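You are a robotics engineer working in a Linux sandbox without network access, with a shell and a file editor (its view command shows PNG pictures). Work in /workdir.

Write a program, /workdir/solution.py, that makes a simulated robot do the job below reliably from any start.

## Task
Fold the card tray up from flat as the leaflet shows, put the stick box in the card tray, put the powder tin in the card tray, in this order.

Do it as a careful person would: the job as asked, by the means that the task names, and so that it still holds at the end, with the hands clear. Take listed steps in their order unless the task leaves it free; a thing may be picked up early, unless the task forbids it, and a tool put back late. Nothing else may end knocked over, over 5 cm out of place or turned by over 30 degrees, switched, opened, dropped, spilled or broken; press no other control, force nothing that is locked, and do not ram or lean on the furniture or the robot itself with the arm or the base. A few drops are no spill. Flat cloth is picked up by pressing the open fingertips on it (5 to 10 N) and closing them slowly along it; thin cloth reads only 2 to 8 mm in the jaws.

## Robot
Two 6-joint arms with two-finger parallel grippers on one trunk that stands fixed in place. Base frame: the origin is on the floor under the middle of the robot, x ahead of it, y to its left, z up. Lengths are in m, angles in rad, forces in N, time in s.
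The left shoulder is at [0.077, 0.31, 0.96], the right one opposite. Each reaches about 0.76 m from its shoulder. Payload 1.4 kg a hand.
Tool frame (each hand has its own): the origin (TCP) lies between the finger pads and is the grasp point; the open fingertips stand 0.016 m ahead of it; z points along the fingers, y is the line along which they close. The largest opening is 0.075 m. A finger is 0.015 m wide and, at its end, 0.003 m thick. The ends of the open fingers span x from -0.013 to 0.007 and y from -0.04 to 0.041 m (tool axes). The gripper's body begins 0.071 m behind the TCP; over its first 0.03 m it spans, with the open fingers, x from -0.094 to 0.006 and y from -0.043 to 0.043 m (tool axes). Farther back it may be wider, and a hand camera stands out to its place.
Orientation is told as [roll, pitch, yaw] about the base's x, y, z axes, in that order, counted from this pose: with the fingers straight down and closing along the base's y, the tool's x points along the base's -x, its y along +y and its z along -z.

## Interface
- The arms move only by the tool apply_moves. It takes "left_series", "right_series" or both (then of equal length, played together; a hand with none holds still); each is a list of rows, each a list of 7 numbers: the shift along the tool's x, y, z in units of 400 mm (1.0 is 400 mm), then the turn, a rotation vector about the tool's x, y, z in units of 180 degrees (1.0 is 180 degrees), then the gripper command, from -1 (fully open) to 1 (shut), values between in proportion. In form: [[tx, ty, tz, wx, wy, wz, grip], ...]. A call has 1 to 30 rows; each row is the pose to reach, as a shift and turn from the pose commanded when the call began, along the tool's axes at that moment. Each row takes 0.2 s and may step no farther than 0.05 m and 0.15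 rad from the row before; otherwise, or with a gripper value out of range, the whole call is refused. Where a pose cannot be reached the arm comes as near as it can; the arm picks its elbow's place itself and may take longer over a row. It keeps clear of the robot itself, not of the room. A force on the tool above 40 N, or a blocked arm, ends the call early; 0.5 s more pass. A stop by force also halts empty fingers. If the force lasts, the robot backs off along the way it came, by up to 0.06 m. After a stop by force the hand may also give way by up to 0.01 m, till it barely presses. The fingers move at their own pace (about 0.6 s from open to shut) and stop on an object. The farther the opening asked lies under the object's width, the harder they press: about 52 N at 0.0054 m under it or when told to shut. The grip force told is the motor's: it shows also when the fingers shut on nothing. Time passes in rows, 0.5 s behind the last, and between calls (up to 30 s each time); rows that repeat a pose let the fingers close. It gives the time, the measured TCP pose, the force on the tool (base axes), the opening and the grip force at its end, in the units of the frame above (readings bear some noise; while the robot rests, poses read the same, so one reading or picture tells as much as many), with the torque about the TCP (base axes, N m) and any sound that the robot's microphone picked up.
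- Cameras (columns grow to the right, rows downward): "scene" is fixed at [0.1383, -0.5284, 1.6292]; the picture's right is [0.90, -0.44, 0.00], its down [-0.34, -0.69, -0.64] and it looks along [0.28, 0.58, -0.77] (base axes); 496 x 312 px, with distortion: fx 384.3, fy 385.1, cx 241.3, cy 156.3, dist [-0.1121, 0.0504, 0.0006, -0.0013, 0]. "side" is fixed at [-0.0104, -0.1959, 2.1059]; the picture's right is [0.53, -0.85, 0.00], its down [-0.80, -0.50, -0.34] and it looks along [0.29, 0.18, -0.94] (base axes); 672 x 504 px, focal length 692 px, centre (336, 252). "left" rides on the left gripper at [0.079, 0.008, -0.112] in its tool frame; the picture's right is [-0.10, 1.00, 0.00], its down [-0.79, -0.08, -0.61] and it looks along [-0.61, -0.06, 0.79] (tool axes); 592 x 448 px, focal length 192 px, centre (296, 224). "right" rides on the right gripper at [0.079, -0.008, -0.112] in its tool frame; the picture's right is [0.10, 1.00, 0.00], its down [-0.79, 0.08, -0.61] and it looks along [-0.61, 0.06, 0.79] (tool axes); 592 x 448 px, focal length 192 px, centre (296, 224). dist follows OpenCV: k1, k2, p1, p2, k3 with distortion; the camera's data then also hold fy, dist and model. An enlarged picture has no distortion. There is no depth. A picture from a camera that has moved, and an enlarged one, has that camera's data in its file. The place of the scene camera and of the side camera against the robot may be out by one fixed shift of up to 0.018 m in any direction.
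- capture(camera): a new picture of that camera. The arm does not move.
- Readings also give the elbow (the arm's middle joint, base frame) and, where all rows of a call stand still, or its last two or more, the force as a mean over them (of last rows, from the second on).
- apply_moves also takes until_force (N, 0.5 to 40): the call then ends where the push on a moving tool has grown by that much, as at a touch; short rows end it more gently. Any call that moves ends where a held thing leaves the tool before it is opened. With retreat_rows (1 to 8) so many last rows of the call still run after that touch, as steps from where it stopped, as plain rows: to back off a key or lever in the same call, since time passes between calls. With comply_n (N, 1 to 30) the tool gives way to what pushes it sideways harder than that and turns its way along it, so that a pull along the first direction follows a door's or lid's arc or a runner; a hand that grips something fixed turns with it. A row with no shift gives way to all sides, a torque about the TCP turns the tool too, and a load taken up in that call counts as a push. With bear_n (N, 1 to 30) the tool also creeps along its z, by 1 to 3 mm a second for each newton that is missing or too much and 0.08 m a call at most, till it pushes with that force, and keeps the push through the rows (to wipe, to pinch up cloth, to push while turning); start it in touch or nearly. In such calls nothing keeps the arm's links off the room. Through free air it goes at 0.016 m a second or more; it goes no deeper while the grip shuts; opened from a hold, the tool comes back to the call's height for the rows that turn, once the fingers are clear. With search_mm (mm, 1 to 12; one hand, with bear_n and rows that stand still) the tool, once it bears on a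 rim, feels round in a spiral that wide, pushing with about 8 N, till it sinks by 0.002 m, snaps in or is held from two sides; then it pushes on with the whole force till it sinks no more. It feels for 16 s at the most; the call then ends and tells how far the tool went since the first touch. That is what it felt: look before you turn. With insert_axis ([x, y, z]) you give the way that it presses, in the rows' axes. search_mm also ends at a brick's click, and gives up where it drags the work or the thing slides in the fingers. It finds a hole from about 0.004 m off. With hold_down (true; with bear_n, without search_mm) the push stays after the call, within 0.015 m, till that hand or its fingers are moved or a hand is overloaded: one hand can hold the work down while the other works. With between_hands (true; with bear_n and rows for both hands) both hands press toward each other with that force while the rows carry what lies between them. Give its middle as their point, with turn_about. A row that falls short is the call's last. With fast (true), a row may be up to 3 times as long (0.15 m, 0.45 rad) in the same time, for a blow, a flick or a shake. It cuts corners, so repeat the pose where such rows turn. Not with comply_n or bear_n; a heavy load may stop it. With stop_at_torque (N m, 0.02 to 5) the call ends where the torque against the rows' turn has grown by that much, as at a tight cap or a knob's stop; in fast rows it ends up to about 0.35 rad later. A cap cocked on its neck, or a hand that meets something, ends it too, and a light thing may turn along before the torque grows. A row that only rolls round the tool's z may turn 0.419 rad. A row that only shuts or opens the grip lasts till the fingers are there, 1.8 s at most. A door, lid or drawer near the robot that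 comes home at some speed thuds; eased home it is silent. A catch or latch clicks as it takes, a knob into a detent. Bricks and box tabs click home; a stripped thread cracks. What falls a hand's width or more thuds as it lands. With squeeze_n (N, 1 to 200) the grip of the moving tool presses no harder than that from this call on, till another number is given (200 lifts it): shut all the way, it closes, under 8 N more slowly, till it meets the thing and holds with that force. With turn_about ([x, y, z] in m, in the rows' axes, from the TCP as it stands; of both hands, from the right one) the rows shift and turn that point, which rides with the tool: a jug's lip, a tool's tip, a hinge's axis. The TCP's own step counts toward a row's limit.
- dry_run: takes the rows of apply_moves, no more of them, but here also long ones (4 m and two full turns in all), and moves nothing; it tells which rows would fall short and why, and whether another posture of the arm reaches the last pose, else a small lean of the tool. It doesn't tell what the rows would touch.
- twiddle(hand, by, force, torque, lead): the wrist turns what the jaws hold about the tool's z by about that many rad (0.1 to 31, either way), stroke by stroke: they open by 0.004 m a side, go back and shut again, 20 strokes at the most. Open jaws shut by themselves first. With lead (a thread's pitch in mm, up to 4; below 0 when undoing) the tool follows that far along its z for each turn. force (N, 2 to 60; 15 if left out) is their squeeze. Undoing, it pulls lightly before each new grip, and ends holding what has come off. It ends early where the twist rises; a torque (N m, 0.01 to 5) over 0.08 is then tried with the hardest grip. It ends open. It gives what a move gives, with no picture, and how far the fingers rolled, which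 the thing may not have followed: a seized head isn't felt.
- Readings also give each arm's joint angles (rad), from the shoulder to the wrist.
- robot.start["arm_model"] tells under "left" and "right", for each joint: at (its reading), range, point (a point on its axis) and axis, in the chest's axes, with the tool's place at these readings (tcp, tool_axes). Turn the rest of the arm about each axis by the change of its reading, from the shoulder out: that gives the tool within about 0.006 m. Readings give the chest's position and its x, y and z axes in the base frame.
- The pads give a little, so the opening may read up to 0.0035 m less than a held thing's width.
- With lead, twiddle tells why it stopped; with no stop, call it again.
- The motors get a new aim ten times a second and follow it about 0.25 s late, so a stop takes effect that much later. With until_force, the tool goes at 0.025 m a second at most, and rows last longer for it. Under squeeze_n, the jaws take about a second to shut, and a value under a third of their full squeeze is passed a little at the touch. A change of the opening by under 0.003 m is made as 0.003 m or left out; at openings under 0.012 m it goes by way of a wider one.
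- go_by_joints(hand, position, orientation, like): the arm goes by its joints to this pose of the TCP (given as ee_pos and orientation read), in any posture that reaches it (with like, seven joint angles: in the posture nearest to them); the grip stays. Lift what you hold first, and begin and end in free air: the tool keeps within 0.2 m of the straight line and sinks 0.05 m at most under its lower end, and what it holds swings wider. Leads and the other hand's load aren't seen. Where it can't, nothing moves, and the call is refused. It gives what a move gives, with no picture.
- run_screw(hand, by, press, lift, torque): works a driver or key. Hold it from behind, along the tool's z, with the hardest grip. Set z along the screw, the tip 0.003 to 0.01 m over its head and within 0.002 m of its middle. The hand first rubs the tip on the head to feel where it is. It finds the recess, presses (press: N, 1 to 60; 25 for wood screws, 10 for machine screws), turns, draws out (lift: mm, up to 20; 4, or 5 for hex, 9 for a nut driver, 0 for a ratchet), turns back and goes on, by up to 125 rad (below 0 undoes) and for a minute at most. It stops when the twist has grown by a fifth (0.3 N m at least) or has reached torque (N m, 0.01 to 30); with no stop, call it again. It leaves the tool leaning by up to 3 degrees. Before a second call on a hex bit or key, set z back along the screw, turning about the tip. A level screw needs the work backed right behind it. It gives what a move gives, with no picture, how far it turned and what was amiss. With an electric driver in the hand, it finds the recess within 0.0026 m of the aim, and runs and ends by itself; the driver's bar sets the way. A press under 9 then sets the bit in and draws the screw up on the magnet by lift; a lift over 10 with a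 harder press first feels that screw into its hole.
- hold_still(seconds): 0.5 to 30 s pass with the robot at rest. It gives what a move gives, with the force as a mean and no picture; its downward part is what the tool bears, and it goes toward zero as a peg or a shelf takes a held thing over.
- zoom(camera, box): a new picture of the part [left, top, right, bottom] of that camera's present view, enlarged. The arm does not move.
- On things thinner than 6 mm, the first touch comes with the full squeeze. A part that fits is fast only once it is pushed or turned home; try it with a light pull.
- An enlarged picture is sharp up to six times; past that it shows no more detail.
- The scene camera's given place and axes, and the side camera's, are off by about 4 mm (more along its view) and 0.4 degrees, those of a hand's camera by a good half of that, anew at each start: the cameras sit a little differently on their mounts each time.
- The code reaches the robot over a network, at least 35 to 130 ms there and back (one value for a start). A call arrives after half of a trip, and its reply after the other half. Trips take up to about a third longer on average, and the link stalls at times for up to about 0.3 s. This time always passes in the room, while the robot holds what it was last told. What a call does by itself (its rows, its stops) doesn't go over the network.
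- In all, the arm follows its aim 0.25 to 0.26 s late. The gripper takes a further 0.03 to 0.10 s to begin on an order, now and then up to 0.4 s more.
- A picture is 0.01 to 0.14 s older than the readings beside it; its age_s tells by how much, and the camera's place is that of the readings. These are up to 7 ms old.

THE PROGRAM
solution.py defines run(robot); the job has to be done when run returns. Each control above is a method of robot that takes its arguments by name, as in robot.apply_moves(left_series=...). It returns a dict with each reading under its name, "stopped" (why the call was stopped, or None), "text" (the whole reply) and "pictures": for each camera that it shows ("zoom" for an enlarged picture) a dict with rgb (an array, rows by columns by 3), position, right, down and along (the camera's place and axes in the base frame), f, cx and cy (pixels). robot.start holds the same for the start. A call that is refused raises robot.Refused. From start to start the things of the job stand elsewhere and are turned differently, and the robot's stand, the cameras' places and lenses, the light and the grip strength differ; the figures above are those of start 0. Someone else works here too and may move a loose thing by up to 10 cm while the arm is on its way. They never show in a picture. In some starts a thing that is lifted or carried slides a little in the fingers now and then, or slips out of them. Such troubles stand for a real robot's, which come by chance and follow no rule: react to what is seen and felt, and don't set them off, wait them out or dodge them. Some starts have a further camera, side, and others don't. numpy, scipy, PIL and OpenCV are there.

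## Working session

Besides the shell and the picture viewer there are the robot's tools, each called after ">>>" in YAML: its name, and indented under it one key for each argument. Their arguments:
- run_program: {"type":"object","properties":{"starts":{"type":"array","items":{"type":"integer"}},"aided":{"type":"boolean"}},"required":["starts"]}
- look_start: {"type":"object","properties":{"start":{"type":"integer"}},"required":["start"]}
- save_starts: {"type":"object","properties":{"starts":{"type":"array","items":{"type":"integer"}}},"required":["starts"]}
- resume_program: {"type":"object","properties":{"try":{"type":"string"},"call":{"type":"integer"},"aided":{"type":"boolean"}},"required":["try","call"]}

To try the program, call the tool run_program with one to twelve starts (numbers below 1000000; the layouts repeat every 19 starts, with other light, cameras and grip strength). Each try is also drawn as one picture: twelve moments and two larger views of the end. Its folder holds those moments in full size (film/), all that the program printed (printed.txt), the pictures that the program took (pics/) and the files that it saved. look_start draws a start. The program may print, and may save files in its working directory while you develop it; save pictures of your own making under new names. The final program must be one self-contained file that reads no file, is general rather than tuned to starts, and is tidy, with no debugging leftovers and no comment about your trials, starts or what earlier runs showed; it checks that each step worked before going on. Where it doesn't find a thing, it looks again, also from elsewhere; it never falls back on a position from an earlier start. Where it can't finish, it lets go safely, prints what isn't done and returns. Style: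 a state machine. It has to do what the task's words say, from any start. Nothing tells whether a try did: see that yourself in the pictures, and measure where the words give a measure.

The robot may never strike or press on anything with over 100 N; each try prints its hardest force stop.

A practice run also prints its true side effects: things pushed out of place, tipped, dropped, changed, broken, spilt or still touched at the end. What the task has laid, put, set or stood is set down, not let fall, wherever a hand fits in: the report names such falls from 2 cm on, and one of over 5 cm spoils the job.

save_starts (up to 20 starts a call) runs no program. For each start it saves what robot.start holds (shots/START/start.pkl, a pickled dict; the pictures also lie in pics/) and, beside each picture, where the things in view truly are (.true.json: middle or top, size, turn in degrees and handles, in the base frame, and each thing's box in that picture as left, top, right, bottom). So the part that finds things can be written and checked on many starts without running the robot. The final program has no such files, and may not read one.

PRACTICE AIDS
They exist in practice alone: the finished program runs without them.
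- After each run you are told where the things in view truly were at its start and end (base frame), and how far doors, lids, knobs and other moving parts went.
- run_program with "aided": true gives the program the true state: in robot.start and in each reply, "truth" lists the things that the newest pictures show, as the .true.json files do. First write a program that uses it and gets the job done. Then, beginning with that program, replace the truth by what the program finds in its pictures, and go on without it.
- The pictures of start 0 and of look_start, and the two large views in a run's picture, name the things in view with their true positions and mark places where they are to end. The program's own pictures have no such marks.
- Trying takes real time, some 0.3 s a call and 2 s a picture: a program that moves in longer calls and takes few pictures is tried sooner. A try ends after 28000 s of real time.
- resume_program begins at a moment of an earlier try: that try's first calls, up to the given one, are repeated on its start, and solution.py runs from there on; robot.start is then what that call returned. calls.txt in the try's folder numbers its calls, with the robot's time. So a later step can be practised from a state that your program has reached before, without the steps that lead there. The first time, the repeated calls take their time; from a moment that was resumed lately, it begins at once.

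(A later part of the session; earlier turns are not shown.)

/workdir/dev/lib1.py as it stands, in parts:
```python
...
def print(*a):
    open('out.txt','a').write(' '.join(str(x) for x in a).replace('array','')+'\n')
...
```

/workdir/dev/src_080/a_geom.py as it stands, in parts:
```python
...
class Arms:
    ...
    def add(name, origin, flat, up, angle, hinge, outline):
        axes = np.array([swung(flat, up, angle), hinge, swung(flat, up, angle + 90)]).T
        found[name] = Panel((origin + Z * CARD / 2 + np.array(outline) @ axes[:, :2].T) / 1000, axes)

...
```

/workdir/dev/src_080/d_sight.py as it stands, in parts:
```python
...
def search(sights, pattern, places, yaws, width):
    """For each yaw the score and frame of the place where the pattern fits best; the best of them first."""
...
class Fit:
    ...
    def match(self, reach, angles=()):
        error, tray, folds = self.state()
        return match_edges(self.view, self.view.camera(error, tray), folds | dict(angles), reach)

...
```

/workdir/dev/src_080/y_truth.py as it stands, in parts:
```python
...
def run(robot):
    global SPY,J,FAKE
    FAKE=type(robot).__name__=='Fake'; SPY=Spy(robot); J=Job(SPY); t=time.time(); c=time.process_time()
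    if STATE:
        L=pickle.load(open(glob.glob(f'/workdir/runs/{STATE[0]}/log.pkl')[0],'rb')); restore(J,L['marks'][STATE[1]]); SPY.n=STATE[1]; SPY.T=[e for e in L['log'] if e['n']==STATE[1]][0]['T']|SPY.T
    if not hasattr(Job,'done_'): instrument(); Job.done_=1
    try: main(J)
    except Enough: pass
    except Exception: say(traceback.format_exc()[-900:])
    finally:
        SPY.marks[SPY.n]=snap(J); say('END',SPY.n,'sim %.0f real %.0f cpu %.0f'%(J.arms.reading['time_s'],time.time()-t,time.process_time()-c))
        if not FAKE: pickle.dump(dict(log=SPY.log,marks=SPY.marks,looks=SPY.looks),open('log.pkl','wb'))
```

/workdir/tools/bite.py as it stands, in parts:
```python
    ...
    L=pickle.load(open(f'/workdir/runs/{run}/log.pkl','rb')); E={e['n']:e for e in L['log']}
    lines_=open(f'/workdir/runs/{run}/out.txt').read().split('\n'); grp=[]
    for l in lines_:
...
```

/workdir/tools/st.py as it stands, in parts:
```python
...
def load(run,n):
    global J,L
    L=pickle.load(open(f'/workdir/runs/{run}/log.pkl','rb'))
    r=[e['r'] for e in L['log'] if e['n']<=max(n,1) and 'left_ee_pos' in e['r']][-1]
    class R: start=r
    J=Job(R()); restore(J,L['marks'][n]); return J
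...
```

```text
truly, parts that move: card tray left front ear turns from 90 (shut) to 0 (open) degrees: 0 at the start, -13.4 to 150.4 on the way, 89.6 at the end; card tray left outer wall turns from 90 (shut) to 0 (open) degrees: 0 at the start, 0 to 90.5 on the way, 89.5 at the end; card tray left wall top turns from 90 (shut) to 0 (open) degrees: 0 at the start, 0 to 99.7 on the way, 87.7 at the end; card tray left inner wall turns from 90 (shut) to 0 (open) degrees: 0 at the start, 0 to 111.6 on the way, 91.6 at the end; card tray front wall turns from 90 (shut) to 0 (open) degrees: 0 at the start, 0 to 141.2 on the way, 90.4 at the end; card tray left back ear turns from 90 (shut) to 0 (open) degrees: 0 at the start, -27.9 to 152.5 on the way, 89.6 at the end; card tray back wall turns from 90 (shut) to 0 (open) degrees: 0 at the start, 0 to 146.9 on the way, 90.3 at the end; card tray right front ear turns from 90 (shut) to 0 (open) degrees: 0 at the start, -13.4 to 151.7 on the way, 89.6 at the end
Done.

start 63: the program ran to its end; ended at 1103 s after 435 calls; force stops 0; side effects: none; picture: runs/080_start63/film.png
truly, at the start (base frame, m): card tray middle [0.492, 0.069, 0.738], turned -60.0 degrees; stick box middle [0.353, 0.342, 0.748], turned 81.0 degrees; card tray inside top [0.495, 0.071, 0.74], turned -60.0 degrees; powder tin middle [0.71, -0.207, 0.759], turned -148.0 degrees; card tray left front ear middle [0.343, 0.139, 0.738], turned to 0.0 degrees (shut 90.0, open 0.0); card tray front wall middle [0.409, 0.021, 0.738], turned to 0.0 degrees (shut 90.0, open 0.0); card tray left wall top middle [0.407, 0.216, 0.738], turned to 0.0 degrees (shut 90.0, open 0.0); card tray left inner wall middle [0.391, 0.244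, 0.738], turned to 0.0 degrees (shut 90.0, open 0.0); card tray left outer wall middle [0.423, 0.188, 0.738], turned to 0.0 degrees (shut 90.0, open 0.0); card tray right front ear middle [0.477, -0.095, 0.738], turned to 0.0 degrees (shut 90.0, open 0.0); card tray left back ear middle [0.506, 0.233, 0.738], turned to 0.0 degrees (shut 90.0, open 0.0); card tray right outer wall middle [0.56, -0.05, 0.738], turned to 0.0 degrees (shut 90.0, open 0.0); card tray right wall top middle [0.576, -0.078, 0.738], turned to 0.0 degrees (shut 90.0, open 0.0); card tray back wall middle [0.575, 0.117, 0.738], turned to 0.0 degrees (shut 90.0, open 0.0); card tray right inner wall middle [0.592, -0.106, 0.738], turned to 0.0 degrees (shut 90.0, open 0.0); card tray right back ear middle [0.64, -0.001, 0.738], turned to 0.0 degrees (shut 90.0, open 0.0)
truly, at the end (base frame, m): card tray middle [0.416, -0.031, 0.738], turned -91.0 degrees; stick box middle [0.413, -0.003, 0.751], turned -91.0 degrees; card tray inside top [0.42, -0.031, 0.74], turned -91.0 degrees; powder tin middle [0.414, -0.089, 0.762], turned -59.0 degrees; card tray right wall top middle [0.413, -0.136, 0.797], turned to 87.6 degrees (shut 90.0, open 0.0); card tray right front ear middle [0.376, -0.135, 0.766], turned to 89.6 degrees (shut 90.0, open 0.0); card tray right outer wall middle [0.413, -0.139, 0.768], turned to 89.5 degrees (shut 90.0, open 0.0); card tray right inner wall middle [0.413, -0.132, 0.768], turned to 91.6 degrees (shut 90.0, open 0.0); card tray right back ear middle [0.45, -0.137, 0.767], turned to 89.6 degrees (shut 90.0, open 0.0); card tray left wall top middle [0.418, 0.074, 0.797], turned to 88.5 degrees (shut 90.0, open 0.0); card tray left front ear middle [0.382, 0.075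, 0.766], turned to 89.6 degrees (shut 90.0, open 0.0); card tray left outer wall middle [0.418, 0.078, 0.768], turned to 89.5 degrees (shut 90.0, open 0.0); card tray left inner wall middle [0.418, 0.071, 0.768], turned to 90.7 degrees (shut 90.0, open 0.0); card tray left back ear middle [0.455, 0.073, 0.767], turned to 89.6 degrees (shut 90.0, open 0.0); card tray front wall middle [0.349, -0.029, 0.768], turned to 89.6 degrees (shut 90.0, open 0.0); card tray back wall middle [0.482, -0.033, 0.768], turned to 89.4 degrees (shut 90.0, open 0.0)
truly, parts that move: card tray left front ear turns from 90 (shut) to 0 (open) degrees: 0 at the start, -24.2 to 148.3 on the way, 89.6 at the end; card tray front wall turns from 90 (shut) to 0 (open) degrees: 0 at the start, 0 to 145 on the way, 89.6 at the end; card tray left wall top turns from 90 (shut) to 0 (open) degrees: 0 at the start, -0.1 to 99.7 on the way, 88.5 at the end; card tray left inner wall turns from 90 (shut) to 0 (open) degrees: 0 at the start, 0 to 105.8 on the way, 90.7 at the end; card tray left outer wall turns from 90 (shut) to 0 (open) degrees: 0 at the start, 0 to 90.5 on the way, 89.5 at the end; card tray right front ear turns from 90 (shut) to 0 (open) degrees: 0 at the start, -24.2 to 149.8 on the way, 89.6 at the end; card tray left back ear turns from 90 (shut) to 0 (open) degrees: 0 at the start, -13.9 to 154.4 on the way, 89.6 at the end; card tray right outer wall turns from 90 (shut) to 0 (open) degrees: 0 at the start, 0 to 90.4 on the way, 89.5 at the end
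Done.

start 65: the program ran to its end; ended at 1051 s after 426 calls; force stops 0; side effects: none; picture: runs/080_start65/film.png
truly, at the start (base frame, m): card tray middle [0.491, -0.033, 0.742], turned 119.0 degrees; stick box middle [0.406, 0.322, 0.752], turned 176.0 degrees; card tray inside top [0.488, -0.035, 0.744], turned 119.0 degrees; powder tin middle [0.455, -0.26, 0.763], turned -155.0 degrees; card tray right inner wall middle [0.394, 0.144, 0.742], turned to 0.0 degrees (shut 90.0, open 0.0); card tray right back ear middle [0.344, 0.039, 0.742], turned to 0.0 degrees (shut 90.0, open 0.0); card tray right wall top middle [0.409, 0.116, 0.742], turned to 0.0 degrees (shut 90.0, open 0.0); card tray right outer wall middle [0.425, 0.087, 0.742], turned to 0.0 degrees (shut 90.0, open 0.0); card tray right front ear middle [0.509, 0.13, 0.742], turned to 0.0 degrees (shut 90.0, open 0.0); card tray back wall middle [0.407, -0.079, 0.742], turned to 0.0 degrees (shut 90.0, open 0.0); card tray front wall middle [0.575, 0.013, 0.742], turned to 0.0 degrees (shut 90.0, open 0.0); card tray left back ear middle [0.474, -0.196, 0.742], turned to 0.0 degrees (shut 90.0, open 0.0)
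truly, at the end (base frame, m): card tray middle [0.386, -0.033, 0.742], turned 87.0 degrees; stick box middle [0.385, -0.004, 0.755], turned 87.0 degrees; card tray inside top [0.382, -0.032, 0.744], turned 87.0 degrees; powder tin middle [0.377, -0.106, 0.766], turned -67.0 degrees; card tray left wall top middle [0.38, -0.138, 0.801], turned to 88.1 degrees (shut 90.0, open 0.0); card tray left back ear middle [0.343, -0.135, 0.77], turned to 89.6 degrees (shut 90.0, open 0.0); card tray left outer wall middle [0.38, -0.141, 0.772], turned to 89.5 degrees (shut 90.0, open 0.0); card tray left inner wall middle [0.38, -0.134, 0.772], turned to 91.2 degrees (shut 90.0, open 0.0); card tray left front ear middle [0.416, -0.14, 0.77], turned to 89.6 degrees (shut 90.0, open 0.0); card tray right wall top middle [0.392, 0.072, 0.801], turned to 88.4 degrees (shut 90.0, open 0.0); card tray right back ear middle [0.355, 0.074, 0.77], turned to 89.6 degrees (shut 90.0, open 0.0); card tray right outer wall middle [0.392, 0.076, 0.772], turned to 89.5 degrees (shut 90.0, open 0.0); card tray right inner wall middle [0.392, 0.069, 0.772], turned to 90.9 degrees (shut 90.0, open 0.0); card tray right front ear middle [0.429, 0.07, 0.77], turned to 89.6 degrees (shut 90.0, open 0.0); card tray back wall middle [0.32, -0.029, 0.772], turned to 90.3 degrees (shut 90.0, open 0.0); card tray front wall middle [0.452, -0.036, 0.772], turned to 90.2 degrees (shut 90.0, open 0.0)
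truly, parts that move: card tray right inner wall turns from 90 (shut) to 0 (open) degrees: 0 at the start, 0 to 111.7 on the way, 90.9 at the end; card tray right back ear turns from 90 (shut) to 0 (open) degrees: 0 at the start, -13.8 to 147.4 on the way, 89.6 at the end; card tray right wall top turns from 90 (shut) to 0 (open) degrees: 0 at the start, -0.1 to 99.7 on the way, 88.4 at the end; card tray right outer wall turns from 90 (shut) to 0 (open) degrees: 0 at the start, 0 to 90.5 on the way, 89.5 at the end; card tray right front ear turns from 90 (shut) to 0 (open) degrees: 0 at the start, -27.9 to 147.1 on the way, 89.6 at the end; card tray back wall turns from 90 (shut) to 0 (open) degrees: 0 at the start, 0 to 141.4 on the way, 90.3 at the end; card tray front wall turns from 90 (shut) to 0 (open) degrees: 0 at the start, 0 to 146.8 on the way, 90.2 at the end; card tray left back ear turns from 90 (shut) to 0 (open) degrees: 0 at the start, -13.8 to 151.7 on the way, 89.6 at the end
Done.

start 68: the program ran to its end; ended at 188 s after 78 calls; force stops 0; side effects: none; picture: runs/080_start68/film.png
truly, at the start (base frame, m): card tray middle [0.539, -0.036, 0.74], turned -61.0 degrees; stick box middle [0.353, 0.245, 0.749], turned -29.0 degrees; card tray inside top [0.543, -0.034, 0.741], turned -61.0 degrees; powder tin middle [0.543, -0.276, 0.76], turned 163.0 degrees; card tray left front ear middle [0.392, 0.037, 0.74], turned to 0.0 degrees (shut 90.0, open 0.0); card tray left inner wall middle [0.442, 0.141, 0.74], turned to 0.0 degrees (shut 90.0, open 0.0); card tray left wall top middle [0.458, 0.113, 0.74], turned to 0.0 degrees (shut 90.0, open 0.0); card tray front wall middle [0.455, -0.082, 0.74], turned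 to 0.0 degrees (shut 90.0, open 0.0); card tray left outer wall middle [0.473, 0.085, 0.74], turned to 0.0 degrees (shut 90.0, open 0.0); card tray right front ear middle [0.521, -0.199, 0.74], turned to 0.0 degrees (shut 90.0, open 0.0); card tray left back ear middle [0.557, 0.127, 0.74], turned to 0.0 degrees (shut 90.0, open 0.0); card tray right outer wall middle [0.605, -0.157, 0.74], turned to 0.0 degrees (shut 90.0, open 0.0); card tray right wall top middle [0.621, -0.185, 0.74], turned to 0.0 degrees (shut 90.0, open 0.0); card tray back wall middle [0.623, 0.01, 0.74], turned to 0.0 degrees (shut 90.0, open 0.0); card tray right inner wall middle [0.636, -0.213, 0.74], turned to 0.0 degrees (shut 90.0, open 0.0); card tray right back ear middle [0.687, -0.109, 0.74], turned to 0.0 degrees (shut 90.0, open 0.0)
truly, at the end (base frame, m): card tray middle [0.374, 0.036, 0.74], turned -61.0 degrees; stick box middle [0.538, 0.321, 0.749], turned 0.0 degrees; card tray inside top [0.377, 0.038, 0.741], turned -61.0 degrees; powder tin middle [0.543, -0.276, 0.76], turned 163.0 degrees; card tray back wall middle [0.458, 0.081, 0.74], turned to 0.0 degrees (shut 90.0, open 0.0); card tray right back ear middle [0.521, -0.038, 0.74], turned to 0.0 degrees (shut 90.0, open 0.0); card tray right outer wall middle [0.439, -0.085, 0.74], turned to -0.0 degrees (shut 90.0, open 0.0); card tray right wall top middle [0.455, -0.113, 0.74], turned to 0.0 degrees (shut 90.0, open 0.0); card tray front wall middle [0.29, -0.01, 0.74], turned to -0.0 degrees (shut 90.0, open 0.0); card tray right inner wall middle [0.47, -0.141, 0.74], turned to 0.0 degrees (shut 90.0, open 0.0); card tray right front ear middle [0.355, -0.128, 0.74], turned to 0.0 degrees (shut 90.0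, open 0.0); card tray left back ear middle [0.392, 0.199, 0.74], turned to 0.0 degrees (shut 90.0, open 0.0); card tray left outer wall middle [0.308, 0.157, 0.74], turned to 0.0 degrees (shut 90.0, open 0.0); card tray left wall top middle [0.293, 0.185, 0.74], turned to 0.0 degrees (shut 90.0, open 0.0); card tray left front ear middle [0.227, 0.109, 0.74], turned to 0.0 degrees (shut 90.0, open 0.0); card tray left inner wall middle [0.277, 0.213, 0.74], turned to -0.0 degrees (shut 90.0, open 0.0)
truly, parts that move: card tray left front ear turns from 90 (shut) to 0 (open) degrees: 0 at the start, 0 to 0 on the way, 0 at the end; card tray left inner wall turns from 90 (shut) to 0 (open) degrees: 0 at the start, 0 to 0 on the way, -0 at the end; card tray left wall top turns from 90 (shut) to 0 (open) degrees: 0 at the start, 0 to 0 on the way, 0 at the end; card tray front wall turns from 90 (shut) to 0 (open) degrees: 0 at the start, 0 to 0 on the way, -0 at the end; card tray left outer wall turns from 90 (shut) to 0 (open) degrees: 0 at the start, 0 to 0 on the way, 0 at the end; card tray right front ear turns from 90 (shut) to 0 (open) degrees: 0 at the start, 0 to 0 on the way, 0 at the end; card tray left back ear turns from 90 (shut) to 0 (open) degrees: 0 at the start, 0 to 0 on the way, 0 at the end; card tray right outer wall turns from 90 (shut) to 0 (open) degrees: 0 at the start, 0 to 0 on the way, -0 at the end
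crease_walls: the left arm stopped short: out of reach
recover: the left camera does not find the tray
recover: the left camera does not find the tray
recover: the left camera does not find the tray

start 69: the program ran to its end; ended at 1271 s after 517 calls; force stops 1, the hardest at 40 N; side effects: none; picture: runs/080_start69/film.png
truly, at the start (base frame, m): card tray middle [0.294, 0.113, 0.742], turned -55.0 degrees; stick box middle [0.324, 0.418, 0.752], turned -138.0 degrees; card tray inside top [0.297, 0.115, 0.744], turned -55.0 degrees; powder tin middle [0.503, -0.17, 0.763], turned -44.0 degrees; card tray left back ear middle [0.294, 0.277, 0.742], turned to 0.0 degrees (shut 90.0, open 0.0); card tray left outer wall middle [0.215, 0.226, 0.742], turned to 0.0 degrees (shut 90.0, open 0.0); card tray left wall top middle [0.197, 0.252, 0.742], turned to 0.0 degrees (shut 90.0, open 0.0); card tray left inner wall middle [0.179, 0.278, 0.742], turned to 0.0 degrees (shut 90.0, open 0.0); card tray back wall middle [0.372, 0.168, 0.742], turned to 0.0 degrees (shut 90.0, open 0.0); card tray left front ear middle [0.14, 0.169, 0.742], turned to 0.0 degrees (shut 90.0, open 0.0); card tray front wall middle [0.216, 0.058, 0.742], turned to 0.0 degrees (shut 90.0, open 0.0); card tray right back ear middle [0.448, 0.056, 0.742], turned to 0.0 degrees (shut 90.0, open 0.0); card tray right outer wall middle [0.373, 0.0, 0.742], turned to 0.0 degrees (shut 90.0, open 0.0); card tray right front ear middle [0.294, -0.052, 0.742], turned to 0.0 degrees (shut 90.0, open 0.0); card tray right wall top middle [0.391, -0.026, 0.742], turned to 0.0 degrees (shut 90.0, open 0.0); card tray right inner wall middle [0.41, -0.052, 0.742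], turned to 0.0 degrees (shut 90.0, open 0.0)
truly, at the end (base frame, m): card tray middle [0.364, -0.01, 0.742], turned -80.0 degrees; stick box middle [0.354, 0.017, 0.755], turned 100.0 degrees; card tray inside top [0.368, -0.009, 0.744], turned -80.0 degrees; powder tin middle [0.369, -0.071, 0.766], turned 24.0 degrees; card tray right wall top middle [0.382, -0.113, 0.8], turned to 89.3 degrees (shut 90.0, open 0.0); card tray right front ear middle [0.346, -0.12, 0.77], turned to 89.6 degrees (shut 90.0, open 0.0); card tray left wall top middle [0.345, 0.094, 0.801], turned to 88.7 degrees (shut 90.0, open 0.0); card tray right outer wall middle [0.383, -0.117, 0.772], turned to 89.5 degrees (shut 90.0, open 0.0); card tray right inner wall middle [0.382, -0.11, 0.772], turned to 90.0 degrees (shut 90.0, open 0.0); card tray left outer wall middle [0.345, 0.097, 0.772], turned to 89.5 degrees (shut 90.0, open 0.0); card tray left front ear middle [0.309, 0.087, 0.77], turned to 89.6 degrees (shut 90.0, open 0.0); card tray left inner wall middle [0.346, 0.09, 0.772], turned to 90.6 degrees (shut 90.0, open 0.0); card tray left back ear middle [0.382, 0.1, 0.77], turned to 89.6 degrees (shut 90.0, open 0.0); card tray right back ear middle [0.418, -0.107, 0.77], turned to 89.6 degrees (shut 90.0, open 0.0); card tray front wall middle [0.298, -0.021, 0.772], turned to 90.3 degrees (shut 90.0, open 0.0); card tray back wall middle [0.429, 0.002, 0.772], turned to 90.2 degrees (shut 90.0, open 0.0)
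truly, parts that move: card tray left back ear turns from 90 (shut) to 0 (open) degrees: 0 at the start, -24.3 to 154.7 on the way, 89.6 at the end; card tray left outer wall turns from 90 (shut) to 0 (open) degrees: 0 at the start, 0 to 90.5 on the way, 89.5 at the end; card tray left wall top turns from 90 (shut) to 0 (open) degrees: 0 at the start, 0 to 99.6 on the way, 88.7 at the end; card tray left inner wall turns from 90 (shut) to 0 (open) degrees: 0 at the start, 0 to 111.6 on the way, 90.6 at the end; card tray back wall turns from 90 (shut) to 0 (open) degrees: 0 at the start, 0 to 145.1 on the way, 90.2 at the end; card tray left front ear turns from 90 (shut) to 0 (open) degrees: 0 at the start, -11.8 to 150.3 on the way, 89.6 at the end; card tray front wall turns from 90 (shut) to 0 (open) degrees: 0 at the start, 0 to 140.4 on the way, 90.3 at the end; card tray right back ear turns from 90 (shut) to 0 (open) degrees: 0 at the start, -24.3 to 153.9 on the way, 89.6 at the end
fold_wall: the right arm stopped short: stopped in row 3 (left hand): the force on the tool passed its limit at 40 N (the readings are from after the stop); the commanded pose is now the measured one
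pack: the left arm stopped short: stopped in row 8 (left hand): the held thing left the tool; the commanded pose is now the measured one
Done.

start 71: the program ran to its end; ended at 1256 s after 500 calls; force stops 0; side effects: none; picture: runs/080_start71/film.png
truly, at the start (base frame, m): card tray middle [0.484, 0.021, 0.746], turned -111.0 degrees; stick box middle [0.627, 0.289, 0.755], turned 117.0 degrees; card tray inside top [0.487, 0.02, 0.747], turned -111.0 degrees; powder tin middle [0.521, -0.287, 0.766], turned 59.0 degrees; card tray right front ear middle [0.347, -0.07, 0.746], turned to 0.0 degrees (shut 90.0, open 0.0); card tray right inner wall middle [0.411, -0.167, 0.746], turned to 0.0 degrees (shut 90.0, open 0.0); card tray right wall top middle [0.422, -0.137, 0.746], turned to 0.0 degrees (shut 90.0, open 0.0); card tray right outer wall middle [0.434, -0.107, 0.746], turned to 0.0 degrees (shut 90.0, open 0.0); card tray front wall middle [0.394, 0.056, 0.746], turned to 0.0 degrees (shut 90.0, open 0.0); card tray right back ear middle [0.523, -0.139, 0.746], turned to 0.0 degrees (shut 90.0, open 0.0); card tray back wall middle [0.573, -0.013, 0.746], turned to 0.0 degrees (shut 90.0, open 0.0); card tray left front ear middle [0.444, 0.181, 0.746], turned to 0.0 degrees (shut 90.0, open 0.0); card tray left outer wall middle [0.533, 0.149, 0.746], turned to 0.0 degrees (shut 90.0, open 0.0); card tray left wall top middle [0.545, 0.179, 0.746], turned to 0.0 degrees (shut 90.0, open 0.0); card tray left back ear middle [0.62, 0.113, 0.746], turned to 0.0 degrees (shut 90.0, open 0.0); card tray left inner wall middle [0.556, 0.209, 0.746], turned to 0.0 degrees (shut 90.0, open 0.0)
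truly, at the end (base frame, m): card tray middle [0.387, -0.039, 0.746], turned -90.0 degrees; stick box middle [0.383, -0.015, 0.758], turned 91.0 degrees; card tray inside top [0.391, -0.039, 0.747], turned -90.0 degrees; powder tin middle [0.385, -0.102, 0.769], turned 120.0 degrees; card tray right wall top middle [0.387, -0.144, 0.804], turned to 88.4 degrees (shut 90.0, open 0.0); card tray right front ear middle [0.351, -0.144, 0.773], turned to 89.6 degrees (shut 90.0, open 0.0); card tray right outer wall middle [0.387, -0.147, 0.775], turned to 89.5 degrees (shut 90.0, open 0.0); card tray right inner wall middle [0.387, -0.14, 0.775], turned to 90.9 degrees (shut 90.0, open 0.0); card tray right back ear middle [0.424, -0.144, 0.774], turned to 89.6 degrees (shut 90.0, open 0.0); card tray left wall top middle [0.386, 0.066, 0.804], turned to 88.6 degrees (shut 90.0, open 0.0); card tray left front ear middle [0.349, 0.066, 0.773], turned to 89.6 degrees (shut 90.0, open 0.0); card tray left outer wall middle [0.386, 0.07, 0.775], turned to 89.5 degrees (shut 90.0, open 0.0); card tray left inner wall middle [0.386, 0.063, 0.775], turned to 90.7 degrees (shut 90.0, open 0.0); card tray front wall middle [0.32, -0.039, 0.775], turned to 90.3 degrees (shut 90.0, open 0.0); card tray left back ear middle [0.423, 0.067, 0.774], turned to 89.6 degrees (shut 90.0, open 0.0); card tray back wall middle [0.453, -0.038, 0.775], turned to 89.4 degrees (shut 90.0, open 0.0)
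truly, parts that move: card tray right front ear turns from 90 (shut) to 0 (open) degrees: 0 at the start, -13.9 to 146.8 on the way, 89.6 at the end; card tray right inner wall turns from 90 (shut) to 0 (open) degrees: 0 at the start, 0 to 107.6 on the way, 90.9 at the end; card tray right wall top turns from 90 (shut) to 0 (open) degrees: 0 at the start, 0 to 99.5 on the way, 88.4 at the end; card tray right outer wall turns from 90 (shut) to 0 (open) degrees: 0 at the start, 0 to 91.7 on the way, 89.5 at the end; card tray front wall turns from 90 (shut) to 0 (open) degrees: 0 at the start, -0.1 to 141.4 on the way, 90.3 at the end; card tray right back ear turns from 90 (shut) to 0 (open) degrees: 0 at the start, -7.2 to 149.6 on the way, 89.6 at the end; card tray back wall turns from 90 (shut) to 0 (open) degrees: 0 at the start, 0 to 138.2 on the way, 89.4 at the end; card tray left front ear turns from 90 (shut) to 0 (open) degrees: 0 at the start, -13.9 to 146.2 on the way, 89.6 at the end
fold_wall: the right arm stopped short: stopped in row 3 (left hand): the held thing left the tool; the commanded pose is now the measured one
Done.

start 72: the program ran to its end; ended at 985 s after 395 calls; force stops 0; side effects: none; picture: runs/080_start72/film.png
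truly, at the start (base frame, m): card tray middle [0.5, -0.036, 0.744], turned 75.0 degrees; stick box middle [0.578, 0.269, 0.754], turned 160.0 degrees; card tray inside top [0.496, -0.035, 0.746], turned 75.0 degrees; powder tin middle [0.489, -0.307, 0.765], turned 102.0 degrees; card tray left inner wall middle [0.447, -0.231, 0.744], turned to 0.0 degrees (shut 90.0, open 0.0); card tray right back ear middle [0.444, 0.119, 0.744], turned to 0.0 degrees (shut 90.0, open 0.0); card tray left wall top middle [0.455, -0.2, 0.744], turned to 0.0 degrees (shut 90.0, open 0.0)
truly, at the end (base frame, m): card tray middle [0.377, -0.016, 0.744], turned 89.0 degrees; stick box middle [0.374, 0.015, 0.757], turned 89.0 degrees; card tray inside top [0.373, -0.016, 0.746], turned 89.0 degrees; powder tin middle [0.372, -0.074, 0.768], turned -171.0 degrees; card tray left wall top middle [0.375, -0.122, 0.803], turned to 88.0 degrees (shut 90.0, open 0.0); card tray left back ear middle [0.339, -0.121, 0.772], turned to 89.6 degrees (shut 90.0, open 0.0); card tray left outer wall middle [0.375, -0.125, 0.774], turned to 89.5 degrees (shut 90.0, open 0.0); card tray left inner wall middle [0.375, -0.118, 0.774], turned to 91.3 degrees (shut 90.0, open 0.0); card tray right wall top middle [0.379, 0.089, 0.803], turned to 88.0 degrees (shut 90.0, open 0.0); card tray left front ear middle [0.412, -0.122, 0.772], turned to 89.6 degrees (shut 90.0, open 0.0); card tray right back ear middle [0.343, 0.089, 0.772], turned to 89.6 degrees (shut 90.0, open 0.0); card tray right outer wall middle [0.379, 0.092, 0.774], turned to 89.5 degrees (shut 90.0, open 0.0); card tray right inner wall middle [0.379, 0.085, 0.774], turned to 91.3 degrees (shut 90.0, open 0.0); card tray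 right front ear middle [0.416, 0.088, 0.772], turned to 89.6 degrees (shut 90.0, open 0.0); card tray back wall middle [0.311, -0.015, 0.774], turned to 90.3 degrees (shut 90.0, open 0.0); card tray front wall middle [0.444, -0.018, 0.774], turned to 89.7 degrees (shut 90.0, open 0.0)
truly, parts that move: card tray left inner wall turns from 90 (shut) to 0 (open) degrees: 0 at the start, 0 to 111.6 on the way, 91.3 at the end; card tray right back ear turns from 90 (shut) to 0 (open) degrees: 0 at the start, -15.5 to 148.2 on the way, 89.6 at the end; card tray left wall top turns from 90 (shut) to 0 (open) degrees: 0 at the start, 0 to 98.6 on the way, 88 at the end; card tray back wall turns from 90 (shut) to 0 (open) degrees: 0 at the start, 0 to 142 on the way, 90.3 at the end; card tray right outer wall turns from 90 (shut) to 0 (open) degrees: 0 at the start, -0.1 to 90.5 on the way, 89.5 at the end; card tray right wall top turns from 90 (shut) to 0 (open) degrees: 0 at the start, 0 to 99.6 on the way, 88 at the end; card tray right inner wall turns from 90 (shut) to 0 (open) degrees: 0 at the start, 0 to 107.6 on the way, 91.3 at the end; card tray left back ear turns from 90 (shut) to 0 (open) degrees: 0 at the start, -15.5 to 150.8 on the way, 89.6 at the end
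Done.

start 74: the program ran to its end; ended at 1238 s after 499 calls; force stops 1, the hardest at 44 N; side effects: none; picture: runs/080_start74/film.png
truly, at the start (base frame, m): card tray middle [0.314, -0.12, 0.74], turned 104.0 degrees; stick box middle [0.356, 0.235, 0.749], turned -49.0 degrees; card tray inside top [0.31, -0.121, 0.741], turned 104.0 degrees; powder tin middle [0.527, -0.254, 0.76], turned 135.0 degrees; card tray right inner wall middle [0.267, 0.076, 0.74], turned to 0.0 degrees (shut 90.0, open 0.0); card tray right wall top middle [0.274, 0.045, 0.74], turned to 0.0 degrees (shut 90.0, open 0.0); card tray right outer wall middle [0.282, 0.014, 0.74], turned to 0.0 degrees (shut 90.0, open 0.0); card tray right front ear middle [0.374, 0.033, 0.74], turned to 0.0 degrees (shut 90.0, open 0.0); card tray right back ear middle [0.191, -0.011, 0.74], turned to 0.0 degrees (shut 90.0, open 0.0); card tray front wall middle [0.407, -0.098, 0.74], turned to 0.0 degrees (shut 90.0, open 0.0); card tray back wall middle [0.221, -0.143, 0.74], turned to 0.0 degrees (shut 90.0, open 0.0); card tray left inner wall middle [0.361, -0.316, 0.74], turned to 0.0 degrees (shut 90.0, open 0.0); card tray left wall top middle [0.354, -0.285, 0.74], turned to 0.0 degrees (shut 90.0, open 0.0); card tray left back ear middle [0.254, -0.273, 0.74], turned to 0.0 degrees (shut 90.0, open 0.0); leaflet middle [0.644, 0.031, 0.871], turned -83.0 degrees; card tray left outer wall middle [0.346, -0.254, 0.74], turned to 0.0 degrees (shut 90.0, open 0.0)
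truly, at the end (base frame, m): card tray middle [0.371, 0.006, 0.74], turned 98.0 degrees; stick box middle [0.363, 0.043, 0.752], turned -82.0 degrees; card tray inside top [0.367, 0.005, 0.741], turned 98.0 degrees; powder tin middle [0.373, -0.053, 0.763], turned -36.0 degrees; card tray right wall top middle [0.357, 0.11, 0.798], turned to 87.0 degrees (shut 90.0, open 0.0); card tray right outer wall middle [0.356, 0.114, 0.769], turned to 89.5 degrees (shut 90.0, open 0.0); card tray right back ear middle [0.32, 0.105, 0.768], turned to 89.6 degrees (shut 90.0, open 0.0); card tray right inner wall middle [0.357, 0.106, 0.77], turned to 92.3 degrees (shut 90.0, open 0.0); card tray right front ear middle [0.393, 0.115, 0.768], turned to 89.6 degrees (shut 90.0, open 0.0); card tray left wall top middle [0.386, -0.098, 0.798], turned to 86.2 degrees (shut 90.0, open 0.0); card tray left back ear middle [0.349, -0.103, 0.768], turned to 89.6 degrees (shut 90.0, open 0.0); card tray left outer wall middle [0.386, -0.102, 0.769], turned to 89.5 degrees (shut 90.0, open 0.0); card tray left inner wall middle [0.385, -0.094, 0.77], turned to 93.1 degrees (shut 90.0, open 0.0); card tray left front ear middle [0.422, -0.093, 0.768], turned to 89.6 degrees (shut 90.0, open 0.0); card tray back wall middle [0.305, -0.003, 0.769], turned to 89.9 degrees (shut 90.0, open 0.0); card tray front wall middle [0.437, 0.015, 0.769], turned to 90.2 degrees (shut 90.0, open 0.0)
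truly, parts that move: card tray right inner wall turns from 90 (shut) to 0 (open) degrees: 0 at the start, 0 to 107.8 on the way, 92.3 at the end; card tray right wall top turns from 90 (shut) to 0 (open) degrees: 0 at the start, 0 to 99.5 on the way, 87 at the end; card tray right outer wall turns from 90 (shut) to 0 (open) degrees: 0 at the start, -1.7 to 90.5 on the way, 89.5 at the end; card tray right front ear turns from 90 (shut) to 0 (open) degrees: 0 at the start, -6.7 to 154.7 on the way, 89.6 at the end; card tray right back ear turns from 90 (shut) to 0 (open) degrees: 0 at the start, -12.6 to 150.5 on the way, 89.6 at the end; card tray front wall turns from 90 (shut) to 0 (open) degrees: 0 at the start, 0 to 138 on the way, 90.2 at the end; card tray back wall turns from 90 (shut) to 0 (open) degrees: 0 at the start, 0 to 140.8 on the way, 89.9 at the end; card tray left inner wall turns from 90 (shut) to 0 (open) degrees: 0 at the start, 0 to 112 on the way, 93.1 at the end
raise_end: the left arm stopped short: stopped in row 4 (left hand): the force on the tool passed its limit at 44 N (the readings are from after the stop); the commanded pose is now the measured one
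pack: the stick box does not stay in one place
Done.
```

```bash
cd /workdir && cat > tools/sum.py <<'EOF'
"""sum.py RUNPREFIX: short summary of a batch"""
import sys,glob,re,pickle,numpy as np
for d in sorted(glob.glob(f'/workdir/runs/{sys.argv[1]}*'),key=lambda d:int(d.split('start')[1])):
    o=open(d+'/out.txt').read().splitlines(); seen=set(); out=[]
    for l in o:
        m=re.match(r'(\d+) (\w+(?: -?1| stick box| powder tin)*)',l)
        if m:
            k=re.sub('fold_|_end|_walls|_away|_tray|_blank| |stick|powder','',m[2]).replace('-1','-').replace('1','+')
            if 'TROUBLE' in l: k+=f"@{m[1]}!!"+l.split('TROUBLE')[1].split('|')[0][:70]
            elif k in seen and k not in('slide','recover'): k+=f'@{m[1]}(again)'
            elif k[:4] in('wall','crea'): seen.add(k); k+=re.search(r'W (\d+ \d+)',l)[1].replace(' ','/')
            else: seen.add(k); k='' if k[:3] in('ear','rai','rol','sea','pac','sur') else k
            if 'ERR' in l: k+=f'@{m[1]}'+l[l.index('ERR')+3:]
            if k: out.append(k)
        elif not l.startswith(' ') or 'reach' in l: out.append(l[:100])
    L=pickle.load(open(d+'/log.pkl','rb'))['log']; T=L[-1]['T']; c=np.array(T['card tray']['centre']); a=np.radians(T['card tray']['yaw']); R=np.array([[np.cos(a),np.sin(a),0],[-np.sin(a),np.cos(a),0],[0,0,1]])
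    print(d.split('start')[1]+':',', '.join(out),'|',re.sub(r' e \d+ \d+| @.*','',[l for l in o if '| W' in l][-1].split('|')[-1]),*[f"{np.round(R@(T[n]['centre']-c)*1000).astype(int)}t{T[n]['tilt']}" for n in('stick box','powder tin') if n in T])
EOF
python3 tools/sum.py 080
```

```text
57: clearbox, crease44/31, wall-83/31, wall+83/88, END 424 sim 1049 real 1450 cpu 81 |  W 89 90 L o 90 88 91 R o 90 87 92 [-33  -3  12]t0 [62 -2 23]t0
59: clearbox, slide, slide, crease23/48, wall-84/48@92 w+=55/48, wall+84/86, raise+@196!! 217 the right arm stopped short: stopped in row 3 (right hand): the f, recover, END 486 sim 1245 real 1686 cpu 127 |  W 90 91 L o 90 88 92 R o 90 89 91 [35  4 12]t0 [-62   6  23]t0
62: crease44/30, wall-84/30, wall+84/87, @264 w+=98/90, END 404 sim 999 real 1439 cpu 80 |  W 90 90 L o 90 88 92 R o 90 89 90 [-27  -2  13]t0 [65 -3 24]t0
63: crease22/49, wall-86/49, wall+86/84, raise+@202(again), END 435 sim 1102 real 1601 cpu 88 |  W 90 89 L o 90 88 91 R o 90 88 92 [-28  -3  13]t0 [58 -1 24]t0
65: cleartin, crease46/31, wall-84/31, wall+84/88, END 426 sim 1051 real 1488 cpu 86 |  W 90 90 L o 90 88 91 R o 90 88 91 [29  3 13]t0 [-73   5  24]t0
68: clearbox,  42 left hand out of reach, approached as far as the arm can row 18 (row 18: the arm would meet the , slide@35!! 42 the left arm stopped short: out of reach , slide@35!! 42 the left arm stopped short: out of reach , recover@42!! 51 the left camera does not find the tray , recover@51!! 60 the left camera does not find the tray , recover@60!! 69 the left camera does not find the tray , recover@69!! 78 the left camera does not find the tray , END 78 sim 188 real 217 cpu 58 |  W 0 0 [-170  282    9]t0 [355  -3  20]t0
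69: slide, slide, cleartin, crease46/30, wall-84/30, wall+@114!! 130 the right arm stopped short: stopped in row 3 (left hand): the fo, recover, wall+83/86, raise-@388(again), packbox@453!! 461 the left arm stopped short: stopped in row 8 (left hand): the hel, recover, END 517 sim 1271 real 1715 cpu 117 |  W 90 90 L o 90 89 91 R o 90 89 90 [-28  -5  13]t0 [61 -6 24]t0
71: crease43/30, wall-84/30, wall+@85!! 102 the right arm stopped short: stopped in row 3 (left hand): the he, recover, wall+84/82, move, packbox@462(again), END 500 sim 1256 real 1638 cpu 117 |  W 90 89 L o 90 89 91 R o 90 88 91 [-24  -4  12]t0 [63 -2 23]t0
72: crease46/19, wall-85/19, wall+84/89, END 395 sim 985 real 1396 cpu 76 |  W 90 90 L o 90 88 91 R o 90 88 91 [31  4 13]t0 [-58   4  24]t0
74: @0 tray[1 9 -1], clearbox, crease23/47, wall-84/46, wall+84/82, raise-@304!! 324 the left arm stopped short: stopped in row 4 (left hand): the for, recover, packbox@423!! 438 the stick box does not stay in one place , recover, END 499 sim 1238 real 1646 cpu 106 |  W 90 90 L o 90 87 92 R o 90 86 93 [38  3 12]t0 [-59   6  23]t0
```

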